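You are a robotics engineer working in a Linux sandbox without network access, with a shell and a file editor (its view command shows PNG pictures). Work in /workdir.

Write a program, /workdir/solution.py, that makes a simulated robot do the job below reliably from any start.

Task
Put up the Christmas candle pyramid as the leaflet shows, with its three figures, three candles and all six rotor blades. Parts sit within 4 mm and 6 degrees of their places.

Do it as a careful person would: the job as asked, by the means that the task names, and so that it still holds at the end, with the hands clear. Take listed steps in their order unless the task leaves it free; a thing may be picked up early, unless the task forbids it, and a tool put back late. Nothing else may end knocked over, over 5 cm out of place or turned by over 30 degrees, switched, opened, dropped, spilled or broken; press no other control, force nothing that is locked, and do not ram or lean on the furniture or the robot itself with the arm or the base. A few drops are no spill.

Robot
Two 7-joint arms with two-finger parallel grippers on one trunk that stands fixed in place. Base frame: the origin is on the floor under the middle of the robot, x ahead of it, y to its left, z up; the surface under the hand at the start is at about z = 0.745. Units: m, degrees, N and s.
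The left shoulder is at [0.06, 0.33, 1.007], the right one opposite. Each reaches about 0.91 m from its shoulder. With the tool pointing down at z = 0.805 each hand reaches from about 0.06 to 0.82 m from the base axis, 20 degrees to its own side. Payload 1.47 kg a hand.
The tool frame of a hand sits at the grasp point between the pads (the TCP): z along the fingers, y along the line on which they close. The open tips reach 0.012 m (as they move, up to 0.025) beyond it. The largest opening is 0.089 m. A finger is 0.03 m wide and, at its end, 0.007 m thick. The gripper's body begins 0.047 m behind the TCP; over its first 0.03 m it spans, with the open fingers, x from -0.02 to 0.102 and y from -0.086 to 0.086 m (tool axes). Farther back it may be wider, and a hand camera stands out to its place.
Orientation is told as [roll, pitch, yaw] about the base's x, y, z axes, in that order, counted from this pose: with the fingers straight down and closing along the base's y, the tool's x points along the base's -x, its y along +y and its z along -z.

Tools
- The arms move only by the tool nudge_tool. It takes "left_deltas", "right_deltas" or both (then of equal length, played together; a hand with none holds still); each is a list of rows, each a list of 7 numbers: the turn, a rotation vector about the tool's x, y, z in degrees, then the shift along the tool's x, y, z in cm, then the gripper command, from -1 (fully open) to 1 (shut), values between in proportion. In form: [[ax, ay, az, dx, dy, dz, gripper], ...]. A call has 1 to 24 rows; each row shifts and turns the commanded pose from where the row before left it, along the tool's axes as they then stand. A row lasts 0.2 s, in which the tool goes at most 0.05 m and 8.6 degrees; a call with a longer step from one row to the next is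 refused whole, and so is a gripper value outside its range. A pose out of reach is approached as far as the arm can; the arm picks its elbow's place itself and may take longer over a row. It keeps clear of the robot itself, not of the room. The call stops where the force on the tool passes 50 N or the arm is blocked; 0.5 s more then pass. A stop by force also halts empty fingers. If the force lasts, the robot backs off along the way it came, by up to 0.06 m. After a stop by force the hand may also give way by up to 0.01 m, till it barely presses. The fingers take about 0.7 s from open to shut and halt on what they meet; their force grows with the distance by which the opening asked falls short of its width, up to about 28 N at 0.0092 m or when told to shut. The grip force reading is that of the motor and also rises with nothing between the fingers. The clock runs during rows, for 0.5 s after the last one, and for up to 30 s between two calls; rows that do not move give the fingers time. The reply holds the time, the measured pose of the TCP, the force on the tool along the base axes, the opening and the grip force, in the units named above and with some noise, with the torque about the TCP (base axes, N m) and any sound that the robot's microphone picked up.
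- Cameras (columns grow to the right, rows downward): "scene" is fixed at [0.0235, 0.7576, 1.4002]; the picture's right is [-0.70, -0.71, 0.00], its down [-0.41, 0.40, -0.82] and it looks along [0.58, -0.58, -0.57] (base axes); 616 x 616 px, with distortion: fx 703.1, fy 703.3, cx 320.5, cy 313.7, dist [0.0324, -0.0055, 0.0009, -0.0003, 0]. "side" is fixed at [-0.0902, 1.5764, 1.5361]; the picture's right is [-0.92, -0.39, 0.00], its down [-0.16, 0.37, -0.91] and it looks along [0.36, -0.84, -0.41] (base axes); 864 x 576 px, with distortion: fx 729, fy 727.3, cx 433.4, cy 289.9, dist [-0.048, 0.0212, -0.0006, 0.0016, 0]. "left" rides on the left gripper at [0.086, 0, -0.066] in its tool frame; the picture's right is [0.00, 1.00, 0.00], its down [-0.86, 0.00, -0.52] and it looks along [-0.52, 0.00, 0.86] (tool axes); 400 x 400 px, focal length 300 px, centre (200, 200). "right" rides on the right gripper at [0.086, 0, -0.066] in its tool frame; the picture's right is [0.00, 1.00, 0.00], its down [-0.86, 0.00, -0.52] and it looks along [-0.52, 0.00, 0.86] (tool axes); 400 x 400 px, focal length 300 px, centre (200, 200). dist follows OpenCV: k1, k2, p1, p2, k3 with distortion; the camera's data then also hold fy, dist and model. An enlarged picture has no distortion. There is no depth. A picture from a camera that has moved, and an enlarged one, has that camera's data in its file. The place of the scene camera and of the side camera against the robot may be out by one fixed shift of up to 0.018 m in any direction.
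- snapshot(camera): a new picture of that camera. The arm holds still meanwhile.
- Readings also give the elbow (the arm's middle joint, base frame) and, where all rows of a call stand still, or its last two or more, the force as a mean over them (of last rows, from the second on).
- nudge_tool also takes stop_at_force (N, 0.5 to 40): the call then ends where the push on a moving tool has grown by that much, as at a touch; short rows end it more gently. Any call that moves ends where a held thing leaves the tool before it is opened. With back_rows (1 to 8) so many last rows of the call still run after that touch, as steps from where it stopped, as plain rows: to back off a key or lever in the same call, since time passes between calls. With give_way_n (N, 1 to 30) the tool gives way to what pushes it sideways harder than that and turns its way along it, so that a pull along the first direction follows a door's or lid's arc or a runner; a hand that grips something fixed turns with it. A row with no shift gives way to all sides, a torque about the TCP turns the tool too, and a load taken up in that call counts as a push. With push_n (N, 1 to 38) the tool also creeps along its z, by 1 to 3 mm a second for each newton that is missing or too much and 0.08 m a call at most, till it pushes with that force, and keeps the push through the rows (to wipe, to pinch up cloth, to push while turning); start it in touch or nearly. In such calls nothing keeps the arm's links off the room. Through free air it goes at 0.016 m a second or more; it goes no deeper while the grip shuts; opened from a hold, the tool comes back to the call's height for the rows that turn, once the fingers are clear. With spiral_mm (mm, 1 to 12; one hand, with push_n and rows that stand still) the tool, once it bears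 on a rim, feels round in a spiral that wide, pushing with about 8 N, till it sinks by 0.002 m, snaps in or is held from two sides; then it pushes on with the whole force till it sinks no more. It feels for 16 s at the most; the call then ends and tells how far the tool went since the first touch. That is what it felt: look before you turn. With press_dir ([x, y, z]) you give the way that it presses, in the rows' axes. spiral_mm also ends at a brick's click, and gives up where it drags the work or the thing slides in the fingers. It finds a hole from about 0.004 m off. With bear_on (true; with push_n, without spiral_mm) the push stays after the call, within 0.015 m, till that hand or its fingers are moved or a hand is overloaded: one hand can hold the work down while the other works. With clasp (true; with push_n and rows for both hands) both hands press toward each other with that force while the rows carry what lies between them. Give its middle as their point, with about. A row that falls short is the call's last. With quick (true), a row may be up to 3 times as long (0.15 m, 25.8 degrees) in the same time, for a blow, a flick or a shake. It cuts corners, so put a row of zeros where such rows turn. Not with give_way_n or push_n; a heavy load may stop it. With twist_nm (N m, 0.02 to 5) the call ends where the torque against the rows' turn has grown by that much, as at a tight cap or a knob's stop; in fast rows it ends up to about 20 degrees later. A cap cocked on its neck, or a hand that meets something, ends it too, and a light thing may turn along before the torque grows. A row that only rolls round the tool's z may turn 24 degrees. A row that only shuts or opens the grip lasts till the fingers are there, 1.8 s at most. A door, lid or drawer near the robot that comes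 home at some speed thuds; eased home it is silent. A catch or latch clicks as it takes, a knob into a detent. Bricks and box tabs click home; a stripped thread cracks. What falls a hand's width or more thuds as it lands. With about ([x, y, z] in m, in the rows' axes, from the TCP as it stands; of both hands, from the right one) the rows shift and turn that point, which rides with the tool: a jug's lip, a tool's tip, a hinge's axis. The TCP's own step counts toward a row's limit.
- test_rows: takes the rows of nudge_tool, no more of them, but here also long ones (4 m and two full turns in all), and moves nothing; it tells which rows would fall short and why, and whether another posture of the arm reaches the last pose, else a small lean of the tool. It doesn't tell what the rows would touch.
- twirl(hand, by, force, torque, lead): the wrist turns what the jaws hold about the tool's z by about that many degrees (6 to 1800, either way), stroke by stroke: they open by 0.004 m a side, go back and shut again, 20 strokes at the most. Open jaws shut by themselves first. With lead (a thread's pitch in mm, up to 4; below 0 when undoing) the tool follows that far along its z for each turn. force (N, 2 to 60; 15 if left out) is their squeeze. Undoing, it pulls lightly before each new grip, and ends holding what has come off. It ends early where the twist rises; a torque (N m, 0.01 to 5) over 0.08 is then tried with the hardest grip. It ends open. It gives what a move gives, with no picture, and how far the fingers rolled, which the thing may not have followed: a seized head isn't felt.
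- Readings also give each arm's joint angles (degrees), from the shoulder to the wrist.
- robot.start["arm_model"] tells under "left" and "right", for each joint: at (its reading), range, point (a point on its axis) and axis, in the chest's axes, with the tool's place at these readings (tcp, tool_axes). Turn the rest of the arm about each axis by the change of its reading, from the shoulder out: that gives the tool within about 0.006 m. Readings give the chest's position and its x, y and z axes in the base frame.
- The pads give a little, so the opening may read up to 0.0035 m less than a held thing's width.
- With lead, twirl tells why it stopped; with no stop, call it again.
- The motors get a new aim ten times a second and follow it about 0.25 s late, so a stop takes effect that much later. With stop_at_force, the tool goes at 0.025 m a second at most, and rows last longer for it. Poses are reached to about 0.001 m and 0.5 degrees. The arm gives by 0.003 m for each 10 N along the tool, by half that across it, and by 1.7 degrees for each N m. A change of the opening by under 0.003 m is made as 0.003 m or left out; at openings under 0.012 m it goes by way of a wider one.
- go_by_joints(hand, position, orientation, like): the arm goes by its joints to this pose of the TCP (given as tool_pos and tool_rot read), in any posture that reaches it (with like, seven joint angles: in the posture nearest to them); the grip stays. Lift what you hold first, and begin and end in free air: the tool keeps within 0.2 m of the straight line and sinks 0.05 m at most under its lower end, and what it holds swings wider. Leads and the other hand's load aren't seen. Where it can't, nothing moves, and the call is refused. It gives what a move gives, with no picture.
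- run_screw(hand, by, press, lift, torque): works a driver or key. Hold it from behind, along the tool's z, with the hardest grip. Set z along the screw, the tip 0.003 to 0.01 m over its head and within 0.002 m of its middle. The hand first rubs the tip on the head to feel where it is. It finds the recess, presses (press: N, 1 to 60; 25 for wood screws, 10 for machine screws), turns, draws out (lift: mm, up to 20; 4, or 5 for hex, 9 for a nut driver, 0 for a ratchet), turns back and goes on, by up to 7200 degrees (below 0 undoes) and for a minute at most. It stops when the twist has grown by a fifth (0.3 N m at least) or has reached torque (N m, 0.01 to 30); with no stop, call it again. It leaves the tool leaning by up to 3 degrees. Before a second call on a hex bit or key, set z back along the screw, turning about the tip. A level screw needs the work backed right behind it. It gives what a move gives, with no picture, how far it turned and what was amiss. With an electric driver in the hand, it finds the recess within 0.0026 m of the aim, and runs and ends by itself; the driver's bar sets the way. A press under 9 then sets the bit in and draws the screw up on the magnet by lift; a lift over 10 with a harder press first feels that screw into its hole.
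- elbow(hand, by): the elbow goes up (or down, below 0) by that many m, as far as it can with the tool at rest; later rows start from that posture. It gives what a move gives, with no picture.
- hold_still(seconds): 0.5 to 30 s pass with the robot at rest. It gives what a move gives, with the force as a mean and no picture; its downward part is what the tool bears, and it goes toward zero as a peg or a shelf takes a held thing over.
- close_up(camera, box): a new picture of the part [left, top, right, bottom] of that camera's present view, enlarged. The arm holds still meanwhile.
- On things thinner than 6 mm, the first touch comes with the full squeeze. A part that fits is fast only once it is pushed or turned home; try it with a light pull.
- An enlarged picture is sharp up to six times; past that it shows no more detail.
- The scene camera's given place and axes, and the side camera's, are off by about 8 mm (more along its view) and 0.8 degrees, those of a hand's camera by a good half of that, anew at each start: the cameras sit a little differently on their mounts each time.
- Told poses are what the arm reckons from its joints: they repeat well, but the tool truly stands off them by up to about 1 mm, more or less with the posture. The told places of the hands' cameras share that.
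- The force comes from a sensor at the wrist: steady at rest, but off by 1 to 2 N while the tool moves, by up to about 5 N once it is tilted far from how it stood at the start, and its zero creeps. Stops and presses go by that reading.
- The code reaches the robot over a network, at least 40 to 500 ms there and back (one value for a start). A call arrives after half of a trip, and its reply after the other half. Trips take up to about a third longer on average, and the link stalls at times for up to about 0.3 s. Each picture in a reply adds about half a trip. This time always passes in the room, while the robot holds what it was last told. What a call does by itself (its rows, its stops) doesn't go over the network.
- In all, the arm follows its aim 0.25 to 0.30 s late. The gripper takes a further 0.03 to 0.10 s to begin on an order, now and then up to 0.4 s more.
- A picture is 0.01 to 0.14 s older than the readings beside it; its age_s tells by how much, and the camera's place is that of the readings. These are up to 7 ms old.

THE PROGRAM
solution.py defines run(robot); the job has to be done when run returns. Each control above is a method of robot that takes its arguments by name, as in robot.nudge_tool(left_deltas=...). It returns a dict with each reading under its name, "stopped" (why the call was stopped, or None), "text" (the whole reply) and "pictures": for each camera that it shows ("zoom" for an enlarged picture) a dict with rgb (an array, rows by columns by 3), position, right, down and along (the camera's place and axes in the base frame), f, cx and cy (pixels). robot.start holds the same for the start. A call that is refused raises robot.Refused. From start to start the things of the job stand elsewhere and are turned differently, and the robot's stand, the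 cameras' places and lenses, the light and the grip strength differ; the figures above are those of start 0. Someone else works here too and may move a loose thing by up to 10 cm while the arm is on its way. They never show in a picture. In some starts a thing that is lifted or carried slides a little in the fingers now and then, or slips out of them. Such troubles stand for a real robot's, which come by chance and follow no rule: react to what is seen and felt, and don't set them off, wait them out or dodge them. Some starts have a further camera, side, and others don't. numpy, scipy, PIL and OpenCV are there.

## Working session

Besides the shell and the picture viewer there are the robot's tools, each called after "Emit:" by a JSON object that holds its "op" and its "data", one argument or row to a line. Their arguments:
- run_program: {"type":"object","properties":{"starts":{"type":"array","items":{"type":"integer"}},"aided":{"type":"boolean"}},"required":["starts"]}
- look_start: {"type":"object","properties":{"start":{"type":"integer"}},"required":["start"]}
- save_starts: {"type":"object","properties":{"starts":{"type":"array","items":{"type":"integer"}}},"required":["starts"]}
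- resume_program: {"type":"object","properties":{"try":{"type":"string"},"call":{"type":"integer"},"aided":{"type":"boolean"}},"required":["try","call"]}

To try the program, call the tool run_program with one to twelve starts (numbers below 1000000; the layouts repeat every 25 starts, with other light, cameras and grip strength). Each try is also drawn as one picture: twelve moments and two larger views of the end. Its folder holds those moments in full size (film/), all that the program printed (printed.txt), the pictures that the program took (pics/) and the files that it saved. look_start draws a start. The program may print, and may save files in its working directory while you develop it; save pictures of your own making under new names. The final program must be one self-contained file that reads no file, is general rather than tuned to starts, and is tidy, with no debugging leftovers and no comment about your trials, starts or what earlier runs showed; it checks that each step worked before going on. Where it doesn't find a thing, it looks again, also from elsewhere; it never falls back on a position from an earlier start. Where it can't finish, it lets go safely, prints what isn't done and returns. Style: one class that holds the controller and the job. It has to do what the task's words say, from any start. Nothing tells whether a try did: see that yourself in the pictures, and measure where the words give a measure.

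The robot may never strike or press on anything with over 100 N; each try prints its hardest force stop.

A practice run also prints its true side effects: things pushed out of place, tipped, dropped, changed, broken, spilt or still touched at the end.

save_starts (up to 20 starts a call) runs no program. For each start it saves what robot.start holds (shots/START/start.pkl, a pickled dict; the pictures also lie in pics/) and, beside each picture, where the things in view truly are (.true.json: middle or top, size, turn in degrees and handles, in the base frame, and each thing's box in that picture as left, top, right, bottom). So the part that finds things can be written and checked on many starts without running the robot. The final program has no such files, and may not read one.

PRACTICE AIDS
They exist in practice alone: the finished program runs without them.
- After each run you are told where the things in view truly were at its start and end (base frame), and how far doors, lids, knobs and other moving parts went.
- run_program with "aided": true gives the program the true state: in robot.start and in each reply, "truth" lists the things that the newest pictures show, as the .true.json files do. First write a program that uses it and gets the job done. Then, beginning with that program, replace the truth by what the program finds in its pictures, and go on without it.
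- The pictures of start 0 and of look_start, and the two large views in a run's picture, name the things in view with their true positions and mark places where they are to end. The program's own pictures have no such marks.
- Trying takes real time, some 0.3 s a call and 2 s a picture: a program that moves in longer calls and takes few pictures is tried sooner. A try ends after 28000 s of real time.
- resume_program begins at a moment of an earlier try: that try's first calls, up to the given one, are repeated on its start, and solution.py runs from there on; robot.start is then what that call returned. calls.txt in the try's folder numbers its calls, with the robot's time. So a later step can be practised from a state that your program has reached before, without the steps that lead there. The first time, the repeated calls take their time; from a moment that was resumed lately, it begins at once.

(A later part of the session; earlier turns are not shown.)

```bash
cd /workdir; cat src/b_parts.py src/c_arm.py
```

```text
# ---------------------------------------------------------------- the kit (mm; z is up as each part ends)

def turned(outline, colour, pose=np.eye(4), spacing=MM):
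    """A turned solid from the (radius, height) corners of its outside."""
    return lathe([(0, outline[0][1]), *outline, (0, outline[-1][1])], colour, pose, spacing)


def around(radius, height, count, first=0):
    return [turn("z", first + 360 * i / count) @ shift(radius * MM, 0, height * MM) for i in range(count)]


def tray(racks):
    rims = [(-135, -131, -130, 130), (131, 135, -130, 130), (-135, 135, -130, -126), (-135, 135, 126, 130)]
    return body([prism(box(-134, 134, -129, 129), 0, 6, "blue", spacing=3 * MM),
                 *[prism(box(*rim), 5, 9.5, "pale", spacing=2 * MM) for rim in rims],
                 *[prism(box(*rack[:4]), 5, rack[4], "pale", spacing=2 * MM) for rack in racks]])


FIGURE_FOOT = turned([(2.2, 0), (3, 0.8), (3, 8), (9, 8.01), (9, 11)], "pale")
SHAPES = {
    "plinth": body(
        [turned([(94.9, 0), (94.9, 16)], "dark", spacing=2 * MM),
         turned([(11, 15), (11, 18), (4, 18.01), (4, 25.8), (2.8, 27)], "brass", spacing=0.6 * MM),
         *[turned([(15, 15), (15, 18), (9.6, 18.01), (9.6, 31), (8.4, 31), (7.3, 29.8), (7.3, 18)], "brass", place,
                  0.6 * MM) for place in around(77, 0, 3)]],
        [turned([(4.2, 4), (4.2, 15.1), (5.1, 16), (5.11, 17)], "", place, 0.6 * MM) for place in around(66, 0, 3, 60)]),
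    "turntable": body(
        [turned([(48, 0), (48, 11), (11, 11.01), (11, 34), (6.4, 34), (5.2, 32.8), (5.2, 14)], "pale")],
        [turned([(3.25, 2), (3.25, 10.2), (4.1, 11), (4.11, 12)], "", place, 0.5 * MM) for place in around(32, 0, 3)]),
    "fir": body([FIGURE_FOOT, turned([(3.6, 10), (3.6, 16.1), (13.1, 16.11), (7.2, 28.8), (11.7, 28.81), (7.2, 41.9),
                                      (8.8, 41.91), (0.8, 60)], "green")]),
    "snowman": body([FIGURE_FOOT,
                     turned([(6, 10.8), (9.8, 13), (11.5, 16.3), (11.5, 25.3), (10, 28.8), (6.5, 31.3), (6.5, 34),
                             (8.7, 36.4), (8.7, 42.5), (7, 45.3), (5, 46.5)], "white"),
                     turned([(6.8, 31.2), (8, 32.5), (6.8, 33.9)], "red"),
                     turned([(9, 46.2), (9, 47.7), (5.7, 47.71), (6.2, 58)], "black")]),
    "candle": body([turned([(6.2, 0), (7, 0.8), (7, 51.8), (4, 54.8)], "red"), turned([(0.7, 54), (0.7, 60.5)], "white")]),
    "pillar": body([turned([(3.1, 0), (4, 0.9), (4, 10), (7, 10.01), (7, 23), (5, 25.8), (7, 29.5), (5.4, 33.5), (6.6, 51),
                            (7, 72), (5.4, 94), (7, 98), (5, 101.7), (7, 104.5), (7, 117), (4, 117.01), (4, 126.1),
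                            (3.1, 127)], "pale")]),
    "shaft": body([turned([(4, 0), (5, 1), (5, 111.5), (4.3, 112.2)], "dark"),
                   turned([(2.5, 111), (2.5, 122.2), (1.3, 123.4)], "steel", spacing=0.5 * MM)]),
    "yoke": body([turned([(15, 0), (15, 8)], "dark"), *[turned([(11, 0), (11, 8)], "dark", end) for end in around(66, 0, 3)],
                  *[prism(box(9, 61, -7.8, 7.8), 0, 8, "dark", arm) for arm in around(0, 0, 3)]],
                 [turned([(radius - 0.9, -1), (radius, 0), (radius, 8), (radius - 0.9, 9)], "", place, 0.6 * MM)
                  for radius, place in [(5.9, np.eye(4))] + [(4.5, end) for end in around(66, 0, 3)]]),
    "hub": body([turned([(28, 0), (28, 14), (6, 14.01), (4.9, 26), (7.9, 30), (7.9, 37), (2, 47)], "red")],
                [prism(box(-4.2, 4.2, -2.75, 2.75), -14, 0, "", slot, 0.5 * MM) for slot in around(18, 14, 6)]),
    "blade": body([prism(rounded([(24, -10.1), (96, -23.1), (96, 23.1), (24, 10.1)], [3, 12.2, 12.2, 3]), -1.05, 1.05,
                         "pale", shift(0, 0, 5.2 * MM) @ turn("x", 32)),
                   prism(box(-4.5, 29.5, -4.4, 4.4), 0, 10.3, "pale", spacing=0.5 * MM),
                   prism(box(-3.95, 3.95, -2.4, 2.4), -11, 0.5, "pale", spacing=0.5 * MM)]),
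    "frame tray": tray([(85, 115.5, -116, 116, 18)]),
    "blade tray": tray([(-117.6, -89.7, -120, 120, 15.5), (-49.6, 114.4, 96.2, 121.8, 20), (-49.6, 114.4, -26.3, -1.3, 20)]),
    "leaflet": body([prism(box(0, 2, -210.5, 210.5), 0, 313, "white", shift(0, 0, 3 * MM) @ turn("y", 29.5), 3 * MM)]),
}


# ---------------------------------------------------------------- arms and hands

TOOL_DOWN = np.diag([-1.0, 1.0, -1.0, 1.0])
WIDEST = 88.8 * MM
CAMERA = shift(0.086, 0, -0.066) @ turn("y", -31.1) @ turn("z", 90)
FINGER = body([prism(rounded(box(-14.66, 14.66, -38.3, -1), [2.83] * 4), 0.09, 2.5, "black"),
               prism(rounded(box(-16.08, 16.08, -39.73, 0), [0, 0, 3.68, 3.68]), 2, 7, "black"),
               prism(rounded(box(-8, 8, -50, -6.52), [0, 0, 7.9, 7.9]), 6, 14, "black")])
FINGER_POINTS = thinned(np.vstack([FINGER.edges[:, 0], thinned(FINGER.skin, 6 * MM)]), 3 * MM)
# Balls (x, y, z, radius in mm, tool axes) round the gripper's body, its rear box and its camera.
HAND_BALLS = MM * np.array(
    [(x, y, -54, 9) for x in (-14, 23) for y in range(-40, 41, 16)]
    + [(4, y, -72, 27) for y in (-25, 0, 25)] + [(2, y, -100, 35) for y in (-17, 17)]
    + [(0, y, -130, 38) for y in (-10, 10)] + [(0, 0, -165, 45), (0, 0, -205, 48), (0, 0, -250, 50)]
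    + [(-43, y, z, 17) for y in (-7, 7) for z in (-91, -108)]
    + [(92, 0, -81, 22), (70, 0, -100, 10), (52, 0, -112, 12)])


def tip_depth(gap):
    """How far the fingertips reach beyond the TCP at this opening."""
    return np.sqrt(0.055 ** 2 - (gap / 2 - 0.009) ** 2) - 0.0299


def finger_poses(gap):
    return [turn("z", side) @ shift(0, -gap / 2, tip_depth(gap)) @ turn("x", 90) for side in (0, 180)]


def hand_balls(gap):
    """Balls round the hand without its fingers."""
    root = np.array([0, gap / 2 + 0.011, tip_depth(gap) - 0.045, 0.011])
    knuckle = np.array([0, 0.049 + 0.43 * gap * (1.15 - 2.2 * gap), -0.044 - 3.0 * gap ** 2, 0.009])
    links = np.linspace(root, knuckle, 4)
    return np.vstack([HAND_BALLS, links, links * [1, -1, 1, 1]])


def whole_hand(gap):
    """Dots on the fingers, and balls with a margin round the rest of the hand."""
    return np.vstack([dots(apply(pose, FINGER_POINTS)) for pose in finger_poses(gap)] + [hand_balls(gap) + [0, 0, 0, 2 * MM]])


def hand_sketch(gap):
    """A few dots on the fingertips and a few balls on the body: the parts that mostly are in the way."""
    corners = MM * np.array([(x, y, z) for x, y in ((-15, -1.1), (0, 0), (15, -1.1)) for z in (0.1, 7)])
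    balls = hand_balls(gap) + [0, 0, 0, 2 * MM]
    return np.vstack([dots(apply(pose, corners)) for pose in finger_poses(gap)]
                     + [balls[balls[:, 3] > 16 * MM], balls[-8::4], balls[-5::4]])


def leaning(azimuth, pitch):
    """The tool pointing down and, by pitch, toward azimuth, which is also the camera's side."""
    return turn("z", azimuth) @ turn("y", -pitch) @ turn("x", 180)


def arm_chain(start, hand):
    model = start["arm_model"][hand]
    chest, tool = shift(*start["chest position"]), shift(*model["tcp"])
    chest[:3, :3], tool[:3, :3] = np.transpose(start["chest axes"]), np.transpose(model["tool_axes"])
    limits = np.radians(model["range"]) + np.radians([6, -6])
    limits[3] = np.radians([38, 165])
    return Record(rest=np.radians(model["at"]), low=limits[:, 0], high=limits[:, 1], tool=chest @ tool,
                  points=apply(chest, np.array(model["point"])), axes=unit(np.array(model["axis"])) @ chest[:3, :3].T)


def forward(arm, joints):
    """Tool poses, and the joints' places and axes, for rows of joint angles."""
    frame = np.tile(np.eye(4), (len(joints), 1, 1))
    places, axes = [], []
    for point, axis, angles in zip(arm.points, arm.axes, (joints - arm.rest).T[..., None, None]):
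        places.append(frame[:, :3, :3] @ point + frame[:, :3, 3])
        axes.append(frame[:, :3, :3] @ axis)
        cross = np.cross(np.eye(3), axis)
        frame[:, :3, :3] = frame[:, :3, :3] @ (np.eye(3) + np.sin(angles) * cross + (1 - np.cos(angles)) * cross @ cross)
        frame[:, :3, 3] = places[-1] - frame[:, :3, :3] @ point
    return frame @ arm.tool, np.stack(places, 1), np.stack(axes, 1)


def first_guess(arm, poses):
    """Elbow-up joint angles that point the arm at the poses and turn the hand their way."""
    joints = np.tile(np.radians([0, 15, 0, 105, 0, 50, 0]), (len(poses), 1))
    wrists = poses[:, :3, 3] - 0.25 * poses[:, :3, 2]
    joints[:, 0] = np.radians(heading(wrists - arm.points[0])) * arm.axes[0, 2]
    tools, _, axes = forward(arm, joints)
    change = np.swapaxes(tools[:, :3, :3], 1, 2) @ poses[:, :3, :3]
    twist = np.arctan2(change[:, 1, 0] - change[:, 0, 1], change[:, 0, 0] + change[:, 1, 1])
    joints[:, 6] = twist * np.sum(axes[:, 6] * tools[:, :3, 2], 1)
    return joints


def solve(arm, poses, seeds=None):
    """Joint angles for the poses, and how awkward each posture is (infinite where none is found)."""
    poses = np.reshape(poses, (-1, 4, 4))
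    joints = first_guess(arm, poses) if seeds is None else np.array(np.broadcast_to(seeds, (len(poses), 7)))
    strain, freedom = np.full(len(poses), np.inf), np.array([1, 1, 0.35, 1, 1, 1, 1])
    live = np.flatnonzero(norm(poses[:, :3, 3] - 0.247 * poses[:, :3, 2] - arm.points[0]) < 0.72)
    for damping in np.geomspace(3e-3, 1e-5, 24):
        if not len(live):
            break
        tools, places, axes = forward(arm, joints[live])
        twist = Rotation.from_matrix(poses[live, :3, :3] @ np.swapaxes(tools[:, :3, :3], 1, 2)).as_rotvec()
        error = np.hstack([poses[live, :3, 3] - tools[:, :3, 3], 0.25 * twist])
        slopes = np.dstack([np.cross(axes, tools[:, None, :3, 3] - places), 0.25 * axes]) * freedom[:, None]
        square = np.swapaxes(slopes, 1, 2) @ slopes
        there = norm(error) < 0.3 * MM
        room = np.minimum(joints[live] - arm.low, arm.high - joints[live])[there]
        strain[live[there]] = (np.sum(np.exp(-room / 0.15), 1) + 0.25 * np.sum(joints[live[there]][:, [2, 4]] ** 2, 1)
                               + 0.01 / np.sqrt(np.linalg.eigvalsh(square[there])[:, 0] + 1e-6))
        step = (slopes @ np.linalg.solve(square + damping * np.eye(6), error[..., None]))[~there, :, 0] * freedom
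        live = live[~there]
        step *= 0.5 / np.maximum(np.abs(step).max(1, keepdims=True), 0.5)
        joints[live] = np.clip(joints[live] + step, arm.low, arm.high)
    return joints, strain


def link_balls(arm, joints):
    """Balls round the forearm and upper arm, for rows of joint angles."""
    _, places, axes = forward(arm, joints)
    shoulder, elbow, wrist = places[:, 0], places[:, 3], places[:, 4]
    back = axes[:, 4] * np.sign(np.sum(axes[:, 4] * (elbow - wrist), 1))[:, None]
    middles = [wrist + back * gone for gone in np.linspace(0, 0.3, 6)]
    middles += [elbow + (shoulder - elbow) * share for share in (0, 0.25, 0.5)]
    return np.pad(np.stack(middles, 1), ((0, 0), (0, 0), (0, 1)), constant_values=0.065)


def carried(poses, balls):
    """Balls given in a frame, at each of that frame's poses."""
    middles = apply(poses, balls[..., :3])
    return np.concatenate([middles, np.broadcast_to(balls[..., 3:], middles.shape[:-1] + (1,))], -1)


def dots(points, radius=0.0):
    return np.pad(points, ((0, 0), (0, 1)), constant_values=radius)


def clearance(balls, things, horizon=0.03, table=True):
    """For each row of balls, the least gap to the table and to the things, up to horizon."""
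    gaps = np.minimum(balls[..., 2] - balls[..., 3] - (TABLE if table else -np.inf), horizon)
    low = (balls[..., :3] - balls[..., 3:]).reshape(-1, 3).min(0, initial=np.inf)
    high = (balls[..., :3] + balls[..., 3:]).reshape(-1, 3).max(0, initial=-np.inf)
    for thing in things:
        middle, extent = apply(thing.pose, thing.shape.middle), np.abs(thing.pose[:3, :3]) @ thing.shape.half + horizon
        if np.any((middle + extent < low) | (middle - extent > high)):
            continue
        near = norm(balls[..., :3] - middle) - balls[..., 3] - thing.shape.radius < gaps
        local = apply(inverse(thing.pose), balls[near][:, :3])
        rough = norm(np.maximum(np.abs(local - thing.shape.middle) - thing.shape.half, 0)) - balls[near][:, 3]
        close = rough < gaps[near]
        rough[close] = thing.shape.distance(local[close]) - balls[near][close, 3]
        gaps[near] = np.minimum(gaps[near], rough)
    return gaps.min(-1)


def mount_error(sights):
    """The displacement of the fingers as a hand camera sees them, and how well it is confirmed."""
    error, _ = max((fit(sights, shift(0, 0, depth * MM), (3, 3, 5, 0.5, 0.5, 0.5), CAMERA)
                    for depth in (0, -6, 6, -12, 12)), key=lambda result: result[1])
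    error, _ = fit(sights, error, (2, 2, 3, 0.7, 0.7, 0.7), CAMERA)
    return fit(sights, error, (2, 2, 3, 1, 1, 1), CAMERA, search=False)
```

```bash
cd /workdir; cat src/d_find.py src/d_grip.py
```

```text
# ---------------------------------------------------------------- finding things

# Ranges of (redness, yellowness, brightness) against the table's wood, in logarithmic units.
COLOURS = {
    "pale": [(-0.25, -0.055), (-0.12, 0.35), (-0.7, 9)], "dark": [(0.065, 0.25), (-0.25, 0.05), (-9, -0.1)],
    "red": [(0.2, 9), (-9, 0.15), (-9, 9)], "green": [(-9, -0.35), (-0.04, 0.3), (-9, 9)],
    "blue": [(-0.2, 0.0), (-0.55, -0.25), (-9, 0.1)], "white": [(-0.07, 0.03), (-0.25, -0.12), (0.05, 9)],
    "black": [(-0.12, 0.03), (-0.35, -0.12), (-9, 0.1)], "brass": [(-9, 0.1), (0.25, 9), (-9, 9)],
    "steel": [(-0.2, 0.1), (-0.4, 0.1), (-9, 9)]}
SIGHT_LINES = np.array([polar(np.sqrt(1 - z * z), 137.508 * i) + z * UP
                        for i, z in enumerate(np.linspace(-0.99, 0.99, 120))])
PROBES = 128
FIXTURES = ("plinth", "frame tray", "blade tray", "leaflet")
KIT = dict.fromkeys(FIXTURES, 1) | {"turntable": 1, "hub": 1, "yoke": 1, "blade": 6, "candle": 3, "fir": 2, "snowman": 1,
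                                    "pillar": 3, "shaft": 1}
RODS = ("candle", "pillar", "shaft")
FIGURES = ("snowman", "fir")
# The merit from which a find counts as sure; small and pale things show less of themselves.
SURE = dict.fromkeys(KIT, 0.14) | {"yoke": 0.12, "candle": 0.09, "fir": 0.1, "snowman": 0.09, "pillar": 0.06, "shaft": 0.125}
# The share of its edges that pictures must confirm for a thing to be there.
SEEN = 0.42
# The trays' racks: what they can hold, and where.
RACKS = [("frame tray", ("pillar", "shaft"), [shift(0.1003, y, 0.007) for y in np.linspace(-0.09, 0.09, 4)]),
         ("blade tray", ("candle", *FIGURES), [shift(-0.104, y, 0.0065) for y in np.linspace(-0.1035, 0.1035, 6)]),
         ("blade tray", ("blade",), [shift(x, y, 0.0207) @ turn("z", -90) @ turn("y", 3) @ turn("x", -3)
                                     for x, y in product((-0.034, 0.032, 0.098), (-0.014, 0.108))])]
# Turns after which a thing looks much the same, but is the other way round.
TWINS = {kind: shift(0, 0, 2 * height * MM) @ turn("x", 180)
         for kind, height in (("blade", 5.2), ("candle", 27), ("shaft", 56))}


def make_view(rgb, pose, f, centre, tool, gap):
    """A picture with its camera, and the fingers and their load that hide part of it."""
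    return Record(rgb=rgb, tone=cv2.GaussianBlur(np.log(rgb.astype(np.float32) + 25), (0, 0), 0.7), pose=pose, f=f,
                  centre=centre, tool=tool, gap=gap, hand=[(FINGER, tool @ side) for side in finger_poses(gap)], load=[])


def tints(view):
    red, green, blue = np.moveaxis(view.tone, -1, 0)
    return np.dstack([red - green - 0.65 * (green - blue), green - blue, (red + green + blue) / 3])


def table_tint(views):
    """The colour of the table's wood as a camera renders it."""
    values = np.vstack([tints(view)[::3, ::3].reshape(-1, 3) for view in views])
    return np.median(values[(np.abs(values[:, 0] - 0.07) < 0.1) & (np.abs(values[:, 1] - 0.27) < 0.17)], 0)


def blank(mask, view, points):
    """Clears the part of a mask that the points enclose."""
    points = points[apply(inverse(view.pose), points)[:, 2] > 0.01]
    if len(points):
        cv2.fillConvexPoly(mask, cv2.convexHull(project(view, points).astype(np.int32)), 0)


def study(view, wood):
    """Gives a view its maps: colours, edges by direction (coarse to fine), and what the hand leaves free."""
    tint = tints(view) - wood
    colours = [np.exp(-0.5 * np.sum(((tint - np.clip(tint, *np.transpose(ranges))) / [0.025, 0.05, 0.15]) ** 2, -1))
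               for ranges in COLOURS.values()]
    right, down = (cv2.Sobel(view.tone, cv2.CV_32F, *order) / 4 for order in ((1, 0), (0, 1)))
    slopes = [norm(right * np.sin(angle) - down * np.cos(angle)) for angle in np.arange(8) * np.pi / 8]
    peak = cv2.dilate(np.max(slopes, 0), np.ones((3, 3), np.uint8)) + 1e-6
    edges = []
    for across, lengthwise in zip(slopes, np.roll(slopes, 4, 0)):
        strength = np.maximum(across - 1.5 * lengthwise, 0) ** 2
        edges.append((strength / (strength + 0.06 ** 2) * (across / peak) ** 3).astype(np.float32))
    levels = []
    for width in (4, 2, 1):
        wide = [cv2.GaussianBlur(cv2.dilate(e, np.ones((2 * width - 1,) * 2, np.uint8)), (0, 0), 0.6 * width)
                for e in edges]
        levels.append([e - 0.6 * cv2.GaussianBlur(e, (0, 0), 3 + 3 * width) for e in wide])
    free = np.ones(view.rgb.shape[:2], np.uint8)
    knuckles = hand_balls(view.gap)[len(HAND_BALLS):].reshape(2, -1, 4)
    for (_, pose), balls in zip(view.hand, knuckles[::-1]):
        rims = (balls[:, None, :3] + 1.4 * balls[:, None, 3:] * SIGHT_LINES).reshape(-1, 3)
        for points in (apply(pose, FINGER_POINTS), apply(view.tool, rims)):
            blank(free, view, points)
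    for shape, pose in view.load:
        blank(free, view, apply(pose, shape.skin))
    free = cv2.erode(free, np.ones((7, 7), np.uint8), borderValue=0)
    view.maps = Record(colours=np.float32(colours), edges=np.float32(levels), free=free)


def explain(view, thing):
    """Takes the edges and the face of a known thing out of the search for others."""
    if thing.kind == "leaflet":
        blank(view.maps.free, view, apply(thing.pose, thing.shape.edges[:, 0]))
    points, ways = visible_edges(view, thing.shape, thing.pose, (), 3000)
    pixels = project(view, points)
    bins = heading(project(view, points + MM * ways) - pixels) / 22.5
    height, width = view.maps.free.shape
    for direction in range(8):
        x, y = np.round(pixels[np.abs((bins - direction + 4) % 8 - 4) < 1.4]).astype(int).T
        away = np.ones((height, width), np.uint8)
        away[y, x] = 0
        away = cv2.distanceTransform(away, cv2.DIST_L2, 3) - (3 if "tray" in thing.kind else 0)
        for level, reach in zip(view.maps.edges, (5, 3.5, 2.5)):
            level[direction][away < reach] = 0
    for colour in set(thing.shape.colours):
        pixels = project(view, apply(thing.pose, thing.shape.skin[thing.shape.colours == colour]))
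        x, y = np.round(pixels[framed(view, pixels)]).astype(int).T
        face = np.zeros((height, width), np.uint8)
        face[y, x] = 1
        chances = view.maps.colours[list(COLOURS).index(colour)]
        np.minimum(chances, 1 - 0.65 * cv2.dilate(face, np.ones((7, 7), np.uint8)), chances, casting="unsafe")


def main_colour(shape):
    names, counts = np.unique(shape.colours, return_counts=True)
    return names[np.argmax(counts)]


def probes(shape, lines):
    """Test points for each sight line: just outside the outline, on the faces, and on the edges (in pairs)."""
    if not hasattr(shape, "probes"):
        shape.probes = np.full((len(SIGHT_LINES), 4, PROBES, 3), np.nan, np.float32)
        shape.labels = np.full((len(SIGHT_LINES), 2, PROBES), list(COLOURS).index(main_colour(shape)))
    luck, alone = np.random.default_rng(0), [(shape, np.eye(4))]
    for line in np.unique(lines[np.isnan(shape.probes[lines, 0, 0, 0])]):
        way = SIGHT_LINES[line]
        eye, edges = shape.middle + 2 * way, shape.edges
        weight = norm(np.cross(edges[:, 1], way)) * ((edges[:, 2] @ way) * (edges[:, 3] @ way) <= 0)
        edges = edges[luck.choice(len(edges), 3 * PROBES, p=weight / weight.sum())]
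        halo = edges[:, 0] + unit(np.cross(edges[:, 1], way)) * luck.choice([-5 * MM, 5 * MM], (len(edges), 1))
        halo = halo[~hidden(halo - 2 * shape.radius * unit(eye - halo), eye, alone)]
        edges = edges[~hidden(edges[:, 0], eye, alone)]
        faces = luck.choice(len(shape.skin), 6 * PROBES)
        faces = faces[luck.random(len(faces)) < shape.distance(shape.skin[faces] + 1.5 * MM * way) / (1.5 * MM) + 0.02]
        faces = np.resize(faces[~hidden(shape.skin[faces], eye, alone)], PROBES)
        shape.probes[line] = [np.resize(points, (PROBES, 3))
                              for points in (halo, shape.skin[faces], edges[:, 0], edges[:, 0] + MM * edges[:, 1])]
        shape.labels[line, 1] = [list(COLOURS).index(colour) for colour in shape.colours[faces]]
    return shape.probes, shape.labels


def likeness(shape, poses, views, level):
    """How well the views show the shape at each of the poses, by its outline and its colours."""
    count = PROBES >> (2 - level)
    sums, seen = np.zeros((2, len(poses), 3))
    middles = apply(poses, shape.middle[None])[:, 0]
    for view in views:
        sights, (height, width) = view.pose[:3, 3] - middles, view.maps.free.shape
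        shown = np.flatnonzero(framed(view, project(view, middles), -view.f * shape.radius / norm(sights)[:, None]))
        for batch in np.array_split(shown, len(shown) // 3000 + 1):
            lines = np.argmax(np.sum(poses[batch, :3, :3] * sights[batch, :, None], 1) @ SIGHT_LINES.T, 1)
            points, labels = probes(shape, lines)
            points = apply(np.float32(inverse(view.pose) @ poses[batch]), points[lines, :, :count].reshape(-1, 4 * count, 3))
            x, y = (np.reshape(points[..., i] / points[..., 2] * float(view.f) + float(view.centre[i]), (-1, 4, count))
                    for i in (0, 1))
            way = (np.arctan2(y[:, 3] - y[:, 2], x[:, 3] - x[:, 2]) * (8 / np.pi) + 8.5).astype(np.int32) & 7
            spot = (np.clip(y[:, :3] + 0.5, 0, height - 1).astype(np.int32) * width
                    + np.clip(x[:, :3] + 0.5, 0, width - 1).astype(np.int32))
            free = view.maps.free.take(spot)
            values = np.hstack([view.maps.colours.take(labels[lines, :, :count] * (height * width) + spot[:, :2]),
                                view.maps.edges[level].take(way[:, None] * (height * width) + spot[:, 2:])])
            sums[batch] += np.mean(values * free, 2)
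            seen[batch] += np.mean(free, 2)
    halo, colour, edge = (sums / (seen + [0.01, 0.25, 0.25])).T
    return (edge + 0.06) * (colour + 0.25) * (1 - 0.7 * halo)


def resting_turns(kind, count, luck):
    """Random ways in which a thing of that kind may stand or lie."""
    roll, pitch, lies = np.zeros(count), np.zeros(count), luck.random(count) < 0.6
    if kind == "blade":
        roll[lies] = luck.choice([-32, -32, -32, 148, 58, -122], lies.sum()) + luck.normal(0, 12, lies.sum())
        pitch[lies] = luck.uniform(-8, 14, lies.sum())
    elif kind in FIGURES:
        pitch[lies] = luck.uniform(60, 115, lies.sum())
    elif kind in RODS:
        pitch[lies] = luck.normal(90, 6, lies.sum())
    elif kind not in FIXTURES:
        pitch[lies] = (135 if kind == "hub" else 25) * luck.random(lies.sum()) ** 3
    poses = np.tile(np.eye(4), (count, 1, 1))
    poses[:, :3, :3] = Rotation.from_euler("xyz", np.c_[roll, pitch, luck.uniform(0, 360, count)], degrees=True).as_matrix()
    return poses


def plausibility(kind, poses):
    """A factor that marks down the tilts at which a thing seldom comes to rest."""
    tilt = angle_between(poses[..., :3, 2], UP)
    if kind == "blade":
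        return np.where(tilt < 100, 1.0, 0.8)
    lying = (kind in FIGURES + RODS) & (tilt > 58) & (tilt < 120)
    return np.where((tilt < 9) | lying, 1.0, 0.65)


def lowest(shape, poses):
    """How far above the table the shape's lowest point is at each pose."""
    if not hasattr(shape, "hull"):
        shape.hull = shape.skin[np.unique(np.argmax(shape.skin @ np.vstack([SIGHT_LINES, -UP]).T, 0))]
    return (poses[..., 2, :3] @ shape.hull.T).min(-1) + poses[..., 2, 3] - TABLE


def first_poses(kind, views, count, luck):
    """Resting poses that put a point of the thing on a pixel of its colour, near an edge."""
    shape, poses = SHAPES[kind], resting_turns(kind, count, luck)
    colour = main_colour(shape)
    weights = []
    for view in views:
        chance = view.maps.colours[list(COLOURS).index(colour)] ** 3
        # A patch far larger than the thing gets no more guesses than a patch of its size.
        size = int(4 * shape.radius * view.f / (view.pose[2, 3] - TABLE))
        weights.append(chance * view.maps.free * np.clip(view.maps.edges[0].max(0), 0.01, 0.3)
                       / (0.05 + cv2.blur(chance, (size, size))))
    weights = np.array(weights, float) + 1e-9
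    index, y, x = np.unravel_index(luck.choice(weights.size, count, p=weights.ravel() / weights.sum()), weights.shape)
    poses[:, 2, 3] = (kind not in FIXTURES) * 30 * MM * luck.random(count) ** 3 - lowest(shape, poses)
    points = apply(poses, luck.choice(shape.skin[shape.colours == colour], (count, 1)))[:, 0]
    for i, view in enumerate(views):
        mine, eye = index == i, view.pose[:3, 3]
        rays = np.c_[(np.c_[x[mine], y[mine]] - view.centre) / view.f, np.ones(mine.sum())] @ view.pose[:3, :3].T
        poses[mine, :3, 3] += eye + rays * (points[mine, 2:] - eye[2]) / np.minimum(rays[:, 2:], -0.05) - points[mine]
    return poses


def candidates(kind, views, centre, reach, luck):
    """The likeliest poses of things of one kind within reach of a centre, bred from random guesses."""
    shape = SHAPES[kind]
    poses = first_poses(kind, views, 30000, luck)
    tilts = 0.0 if kind in FIXTURES else 1.0
    for scatter, level, kept, brood in ((8, 0, 400, 16), (5, 0, 200, 24), (3.5, 0, 120, 30), (2.5, 1, 80, 40),
                                        (1.8, 1, 50, 50), (1.2, 1, 40, 60), (0.8, 2, 30, 60), (0, 2, 30, 0)):
        middles = apply(poses, shape.middle[None])[:, 0]
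        lift = lowest(shape, poses)
        near = np.flatnonzero((norm((middles - centre)[:, :2]) < reach) & (lift > -4 * MM) & (lift < 35 * MM))
        poses, middles = poses[near], middles[near]
        scores = likeness(shape, poses, views, level) * plausibility(kind, poses)
        order = np.argsort(-scores)[:40 * kept]
        niches = np.c_[middles[order, :2] / (8 * MM + 0.1 * shape.radius), 1.6 * poses[order, :3, 2]]
        if kind == "blade" or kind in FIXTURES:
            niches = np.c_[niches, 1.6 * poses[order, :2, 0]]
        best = order[np.sort(np.unique(np.round(niches), axis=0, return_index=True)[1])[:kept]]
        if not brood or not len(best):
            return poses[best]
        parents, pivots = np.repeat(poses[best], brood, 0), np.repeat(middles[best], brood, 0)
        steps = luck.normal(0, scatter * MM, (len(parents), 6)) * luck.uniform(0.3, 1.2, (len(parents), 1))
        steps *= [1, 1, 0.2 + 0.6 * tilts, tilts, tilts, 1]
        turns = Rotation.from_rotvec(steps[:, 3:] * 1.5 / shape.radius).as_matrix()
        parents[:, :3, :3] = turns @ parents[:, :3, :3]
        parents[:, :3, 3] = (turns @ (parents[:, :3, 3] - pivots)[..., None])[..., 0] + pivots + steps[:, :3]
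        poses = np.vstack([poses[best], parents])


def overlap(shape, pose, things):
    """The share of a shape's surface that lies on or inside other things."""
    points = apply(pose, shape.skin[::len(shape.skin) // 300 + 1])
    return np.mean(clearance(dots(points)[:, None], things, 0.01, table=False) < 1.0 * MM)


def appraise(kind, pose, views, known):
    """The thing that the views show near a guessed pose, with the merit of the find."""
    shape, tilts = SHAPES[kind], 0.2 if kind in FIXTURES else 4
    sights = [(view, shape, np.eye(4)) for view in views
              if framed(view, project(view, apply(pose, shape.middle)), -view.f * shape.radius / 0.4)]
    pose, support = fit(sights, pose, (2, 2, 3, tilts, tilts, 3),
                        others=[(thing.shape, thing.pose) for thing in known if thing.kind not in FIXTURES])
    return Record(kind=kind, shape=shape, pose=pose, parent=None, seat=None, failures=0, moves=0,
                  merit=support * likeness(shape, pose[None], views, 2)[0] * plausibility(kind, pose))


def detect(kind, views, centre, reach, known, count, luck):
    """About count things of one kind that the views show apart from the known ones, the clearest first."""
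    shape, found, tried = SHAPES[kind], [], []
    for pose in candidates(kind, views, centre, reach, luck):
        if len(tried) < 3 + 2 * count and overlap(shape, pose, known + tried) < 0.45:
            tried.append(appraise(kind, pose, views, known))
    tried.sort(key=lambda thing: -thing.merit)
    if kind in TWINS:
        tried += [appraise(kind, thing.pose @ TWINS[kind], views, known) for thing in tried[:count + 1]]
    for thing in sorted(tried, key=lambda thing: -thing.merit):
        if overlap(shape, thing.pose, known + found) < 0.45 and lowest(shape, thing.pose) > -5 * MM:
            found.append(thing)
    return found


def in_racks(wanted, views, known):
    """Things of the wanted kinds that the views show in the racks of the known trays, the clearest first."""
    found = []
    for (holder, kinds, places), tray_seen in product(RACKS, known):
        for kind, place in product([kind for kind in kinds if kind in wanted], places if tray_seen.kind == holder else ()):
            thing = appraise(kind, tray_seen.pose @ place, views, known)
            off = inverse(tray_seen.pose @ place) @ thing.pose
            if thing.merit > 0.6 * SURE[kind] and norm(off[:3, 3]) < 6 * MM and angle_between(off[:3, 2], UP) < 8:
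                found.append(thing)
    return sorted(found, key=lambda thing: -thing.merit)


# ---------------------------------------------------------------- grips and seats

ORDER = (("turntable",), FIGURES, ("candle",), ("pillar",), ("shaft",), ("yoke",), ("hub",), ("blade",))


def seating(holder, places, depth, free=None):
    """What takes a part, its places there, and the heights above them at which it enters and is free (mm)."""
    return Record(holder=holder, places=places, depth=depth * MM, free=(free or depth) * MM)


SEATS = {"turntable": seating("plinth", around(0, 18, 1), 9),
         **dict.fromkeys(FIGURES, seating("turntable", around(32, 3, 3), 8)),
         "candle": seating("plinth", around(77, 18, 3), 13), "pillar": seating("plinth", around(66, 6, 3, 60), 10),
         "shaft": seating("turntable", around(0, 14, 1), 20), "yoke": seating("plinth", around(0, 123, 1, 60), 10, 33),
         "hub": seating("shaft", around(0, 112.2, 1), 11), "blade": seating("hub", around(18, 14, 6), 11)}
# How far each holder may be from where it was last seen (mm along, and degrees about, x, y and z).
PLAY = {"plinth": (2, 2, 1.5, 0.3, 0.3, 1), "turntable": (2, 2, 1.5, 0.5, 0.5, 5), "shaft": (2, 2, 1.5, 1, 1, 1),
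        "hub": (2, 2, 1.5, 3, 3, 5)}
LYING = {**dict.fromkeys(FIGURES, turn("y", 94)), **dict.fromkeys(RODS, turn("y", 90)), "blade": turn("y", 10) @ turn("x", -32)}
KEYED = ("yoke", "blade")
TIP = tip_depth(0.014)
BACK_OFF = shift(0, 0, -0.045)
LIFT = 0.03
SLACK = 4 * MM


def rod_grips(low, high, width):
    """Grips across a round part, with the pads on its band from low to high (mm)."""
    band, grips = np.linspace(low, high, 30)[:, None] * MM * UP, []
    for pitch, depth, aside in product(range(-60, 91, 15), (3.5, 5.5, 9, 14), (-12.5, -6.5, 0, 6.5, 12.5)):
        pose = shift(*band.mean(0)) @ leaning(0, pitch) @ shift(aside * MM, 0, depth * MM - TIP)
        local = apply(inverse(pose), band) / MM
        inset = np.minimum(14.6 - np.abs(local[:, 0]), TIP / MM - 1 - local[:, 2])
        if inset.max() > (2.4 if high - low < 5 else 1.9):
            cost = 2 / min(inset.max(), 7) + 3 / (4 + (high - low) * np.mean(inset > 0)) + 0.01 * abs(aside)
            grips.append(Record(pose=pose, width=width * MM, cost=cost + ((pitch - 25) / 65) ** 2, exact=True))
    return grips


def bar_grips(first, last, height, width, places, floors, roll=0):
    """Grips with the pads' lower corners on the sides of a bar that runs along x (mm).

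    A rolled grip holds the bar by its edges, which is good enough only for moving it aside.
    """
    face = MM * np.array(list(product(np.arange(first, last), [0], np.arange(0.5, height))))
    rolled = shift(0, 0, height / 2 * MM) @ turn("x", roll) @ shift(0, 0, -height / 2 * MM)
    across, grips = np.abs(rolled[1, 1:3]) @ [width, height] * MM, []
    for azimuth, pitch, x, z in product((0, 180), (-25, -15, 5, 15, 25, 35, 45, 55), places, floors):
        pose = shift(x * MM, 0, z * MM) @ leaning(azimuth, pitch) @ shift(np.sign(pitch) * 16 * MM, 0, -TIP)
        local = apply(inverse(pose), face)
        area = np.sum((np.abs(local[:, 0]) < 14.6 * MM) & (local[:, 2] < TIP - MM))
        if area > 30:
            grips.append(Record(pose=rolled @ pose, width=across, exact=not roll,
                                cost=60 / area + ((pitch - 30) / 60) ** 2 + bool(roll)))
    return grips


def usable(kind, grips):
    """The grips in which only the pads touch the part."""
    part = [Record(shape=SHAPES[kind], pose=np.eye(4))]
    balls = carried(np.array([grip.pose for grip in grips]), whole_hand(grips[0].width + 3 * MM))
    return [grip for grip, gap in zip(grips, clearance(balls, part, table=False)) if gap > 1.1 * MM]


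GRIPS = {kind: [grip for grips in sorts for grip in usable(kind, grips)] for kind, sorts in {
    "turntable": [rod_grips(17, 33, 22)], "fir": [rod_grips(15.5, 17.5, 26.2), rod_grips(28, 30, 23.4)],
    "snowman": [rod_grips(17, 25, 23), rod_grips(37, 47.5, 18)], "candle": [rod_grips(28, 50, 14)],
    "pillar": [rod_grips(97, 117, 14)], "shaft": [rod_grips(89, 111, 10)], "hub": [rod_grips(29.5, 37.5, 15.8)],
    "yoke": [bar_grips(15, 55, 8, 15.6, (22, 28, 34, 40, 46), (1.5,))],
    "blade": [bar_grips(-4, 23, 10.3, 8.8, range(-4, 23, 3), (-2, 1.5, 4)),
              *[bar_grips(-4, 23, 10.3, 8.8, (-4, 2, 8, 14, 20), (-1, 2), roll) for roll in (-30, 30, 60)]]}.items()}


def spins(kind):
    """Turns about a part's own axis after which it looks, or serves, the same."""
    return np.array(around(0, 0, {"blade": 1, "yoke": 3}.get(kind, 24)))


def levelled(kind, pose):
    """The pose; that of a round part is spun about its axis until its y is level."""
    return pose @ turn("z", heading(pose[2, :2])) if kind not in KEYED and abs(pose[2, 2]) < 0.95 else pose


def tilt(pose):
    return angle_between(pose[:3, 2], UP)


def twist(a, b):
    """The turn from one pose to another, as a rotation vector in the first one's axes."""
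    return Rotation.from_matrix(a[:3, :3].T @ b[..., :3, :3]).as_rotvec()


def squeeze(gaps):
    """A cost for passing things this closely; infinite where it would mean touching them."""
    return np.where(gaps > MM, 1.5 * np.exp(-np.maximum(gaps - MM, 0) / (3 * MM)), np.inf)
```

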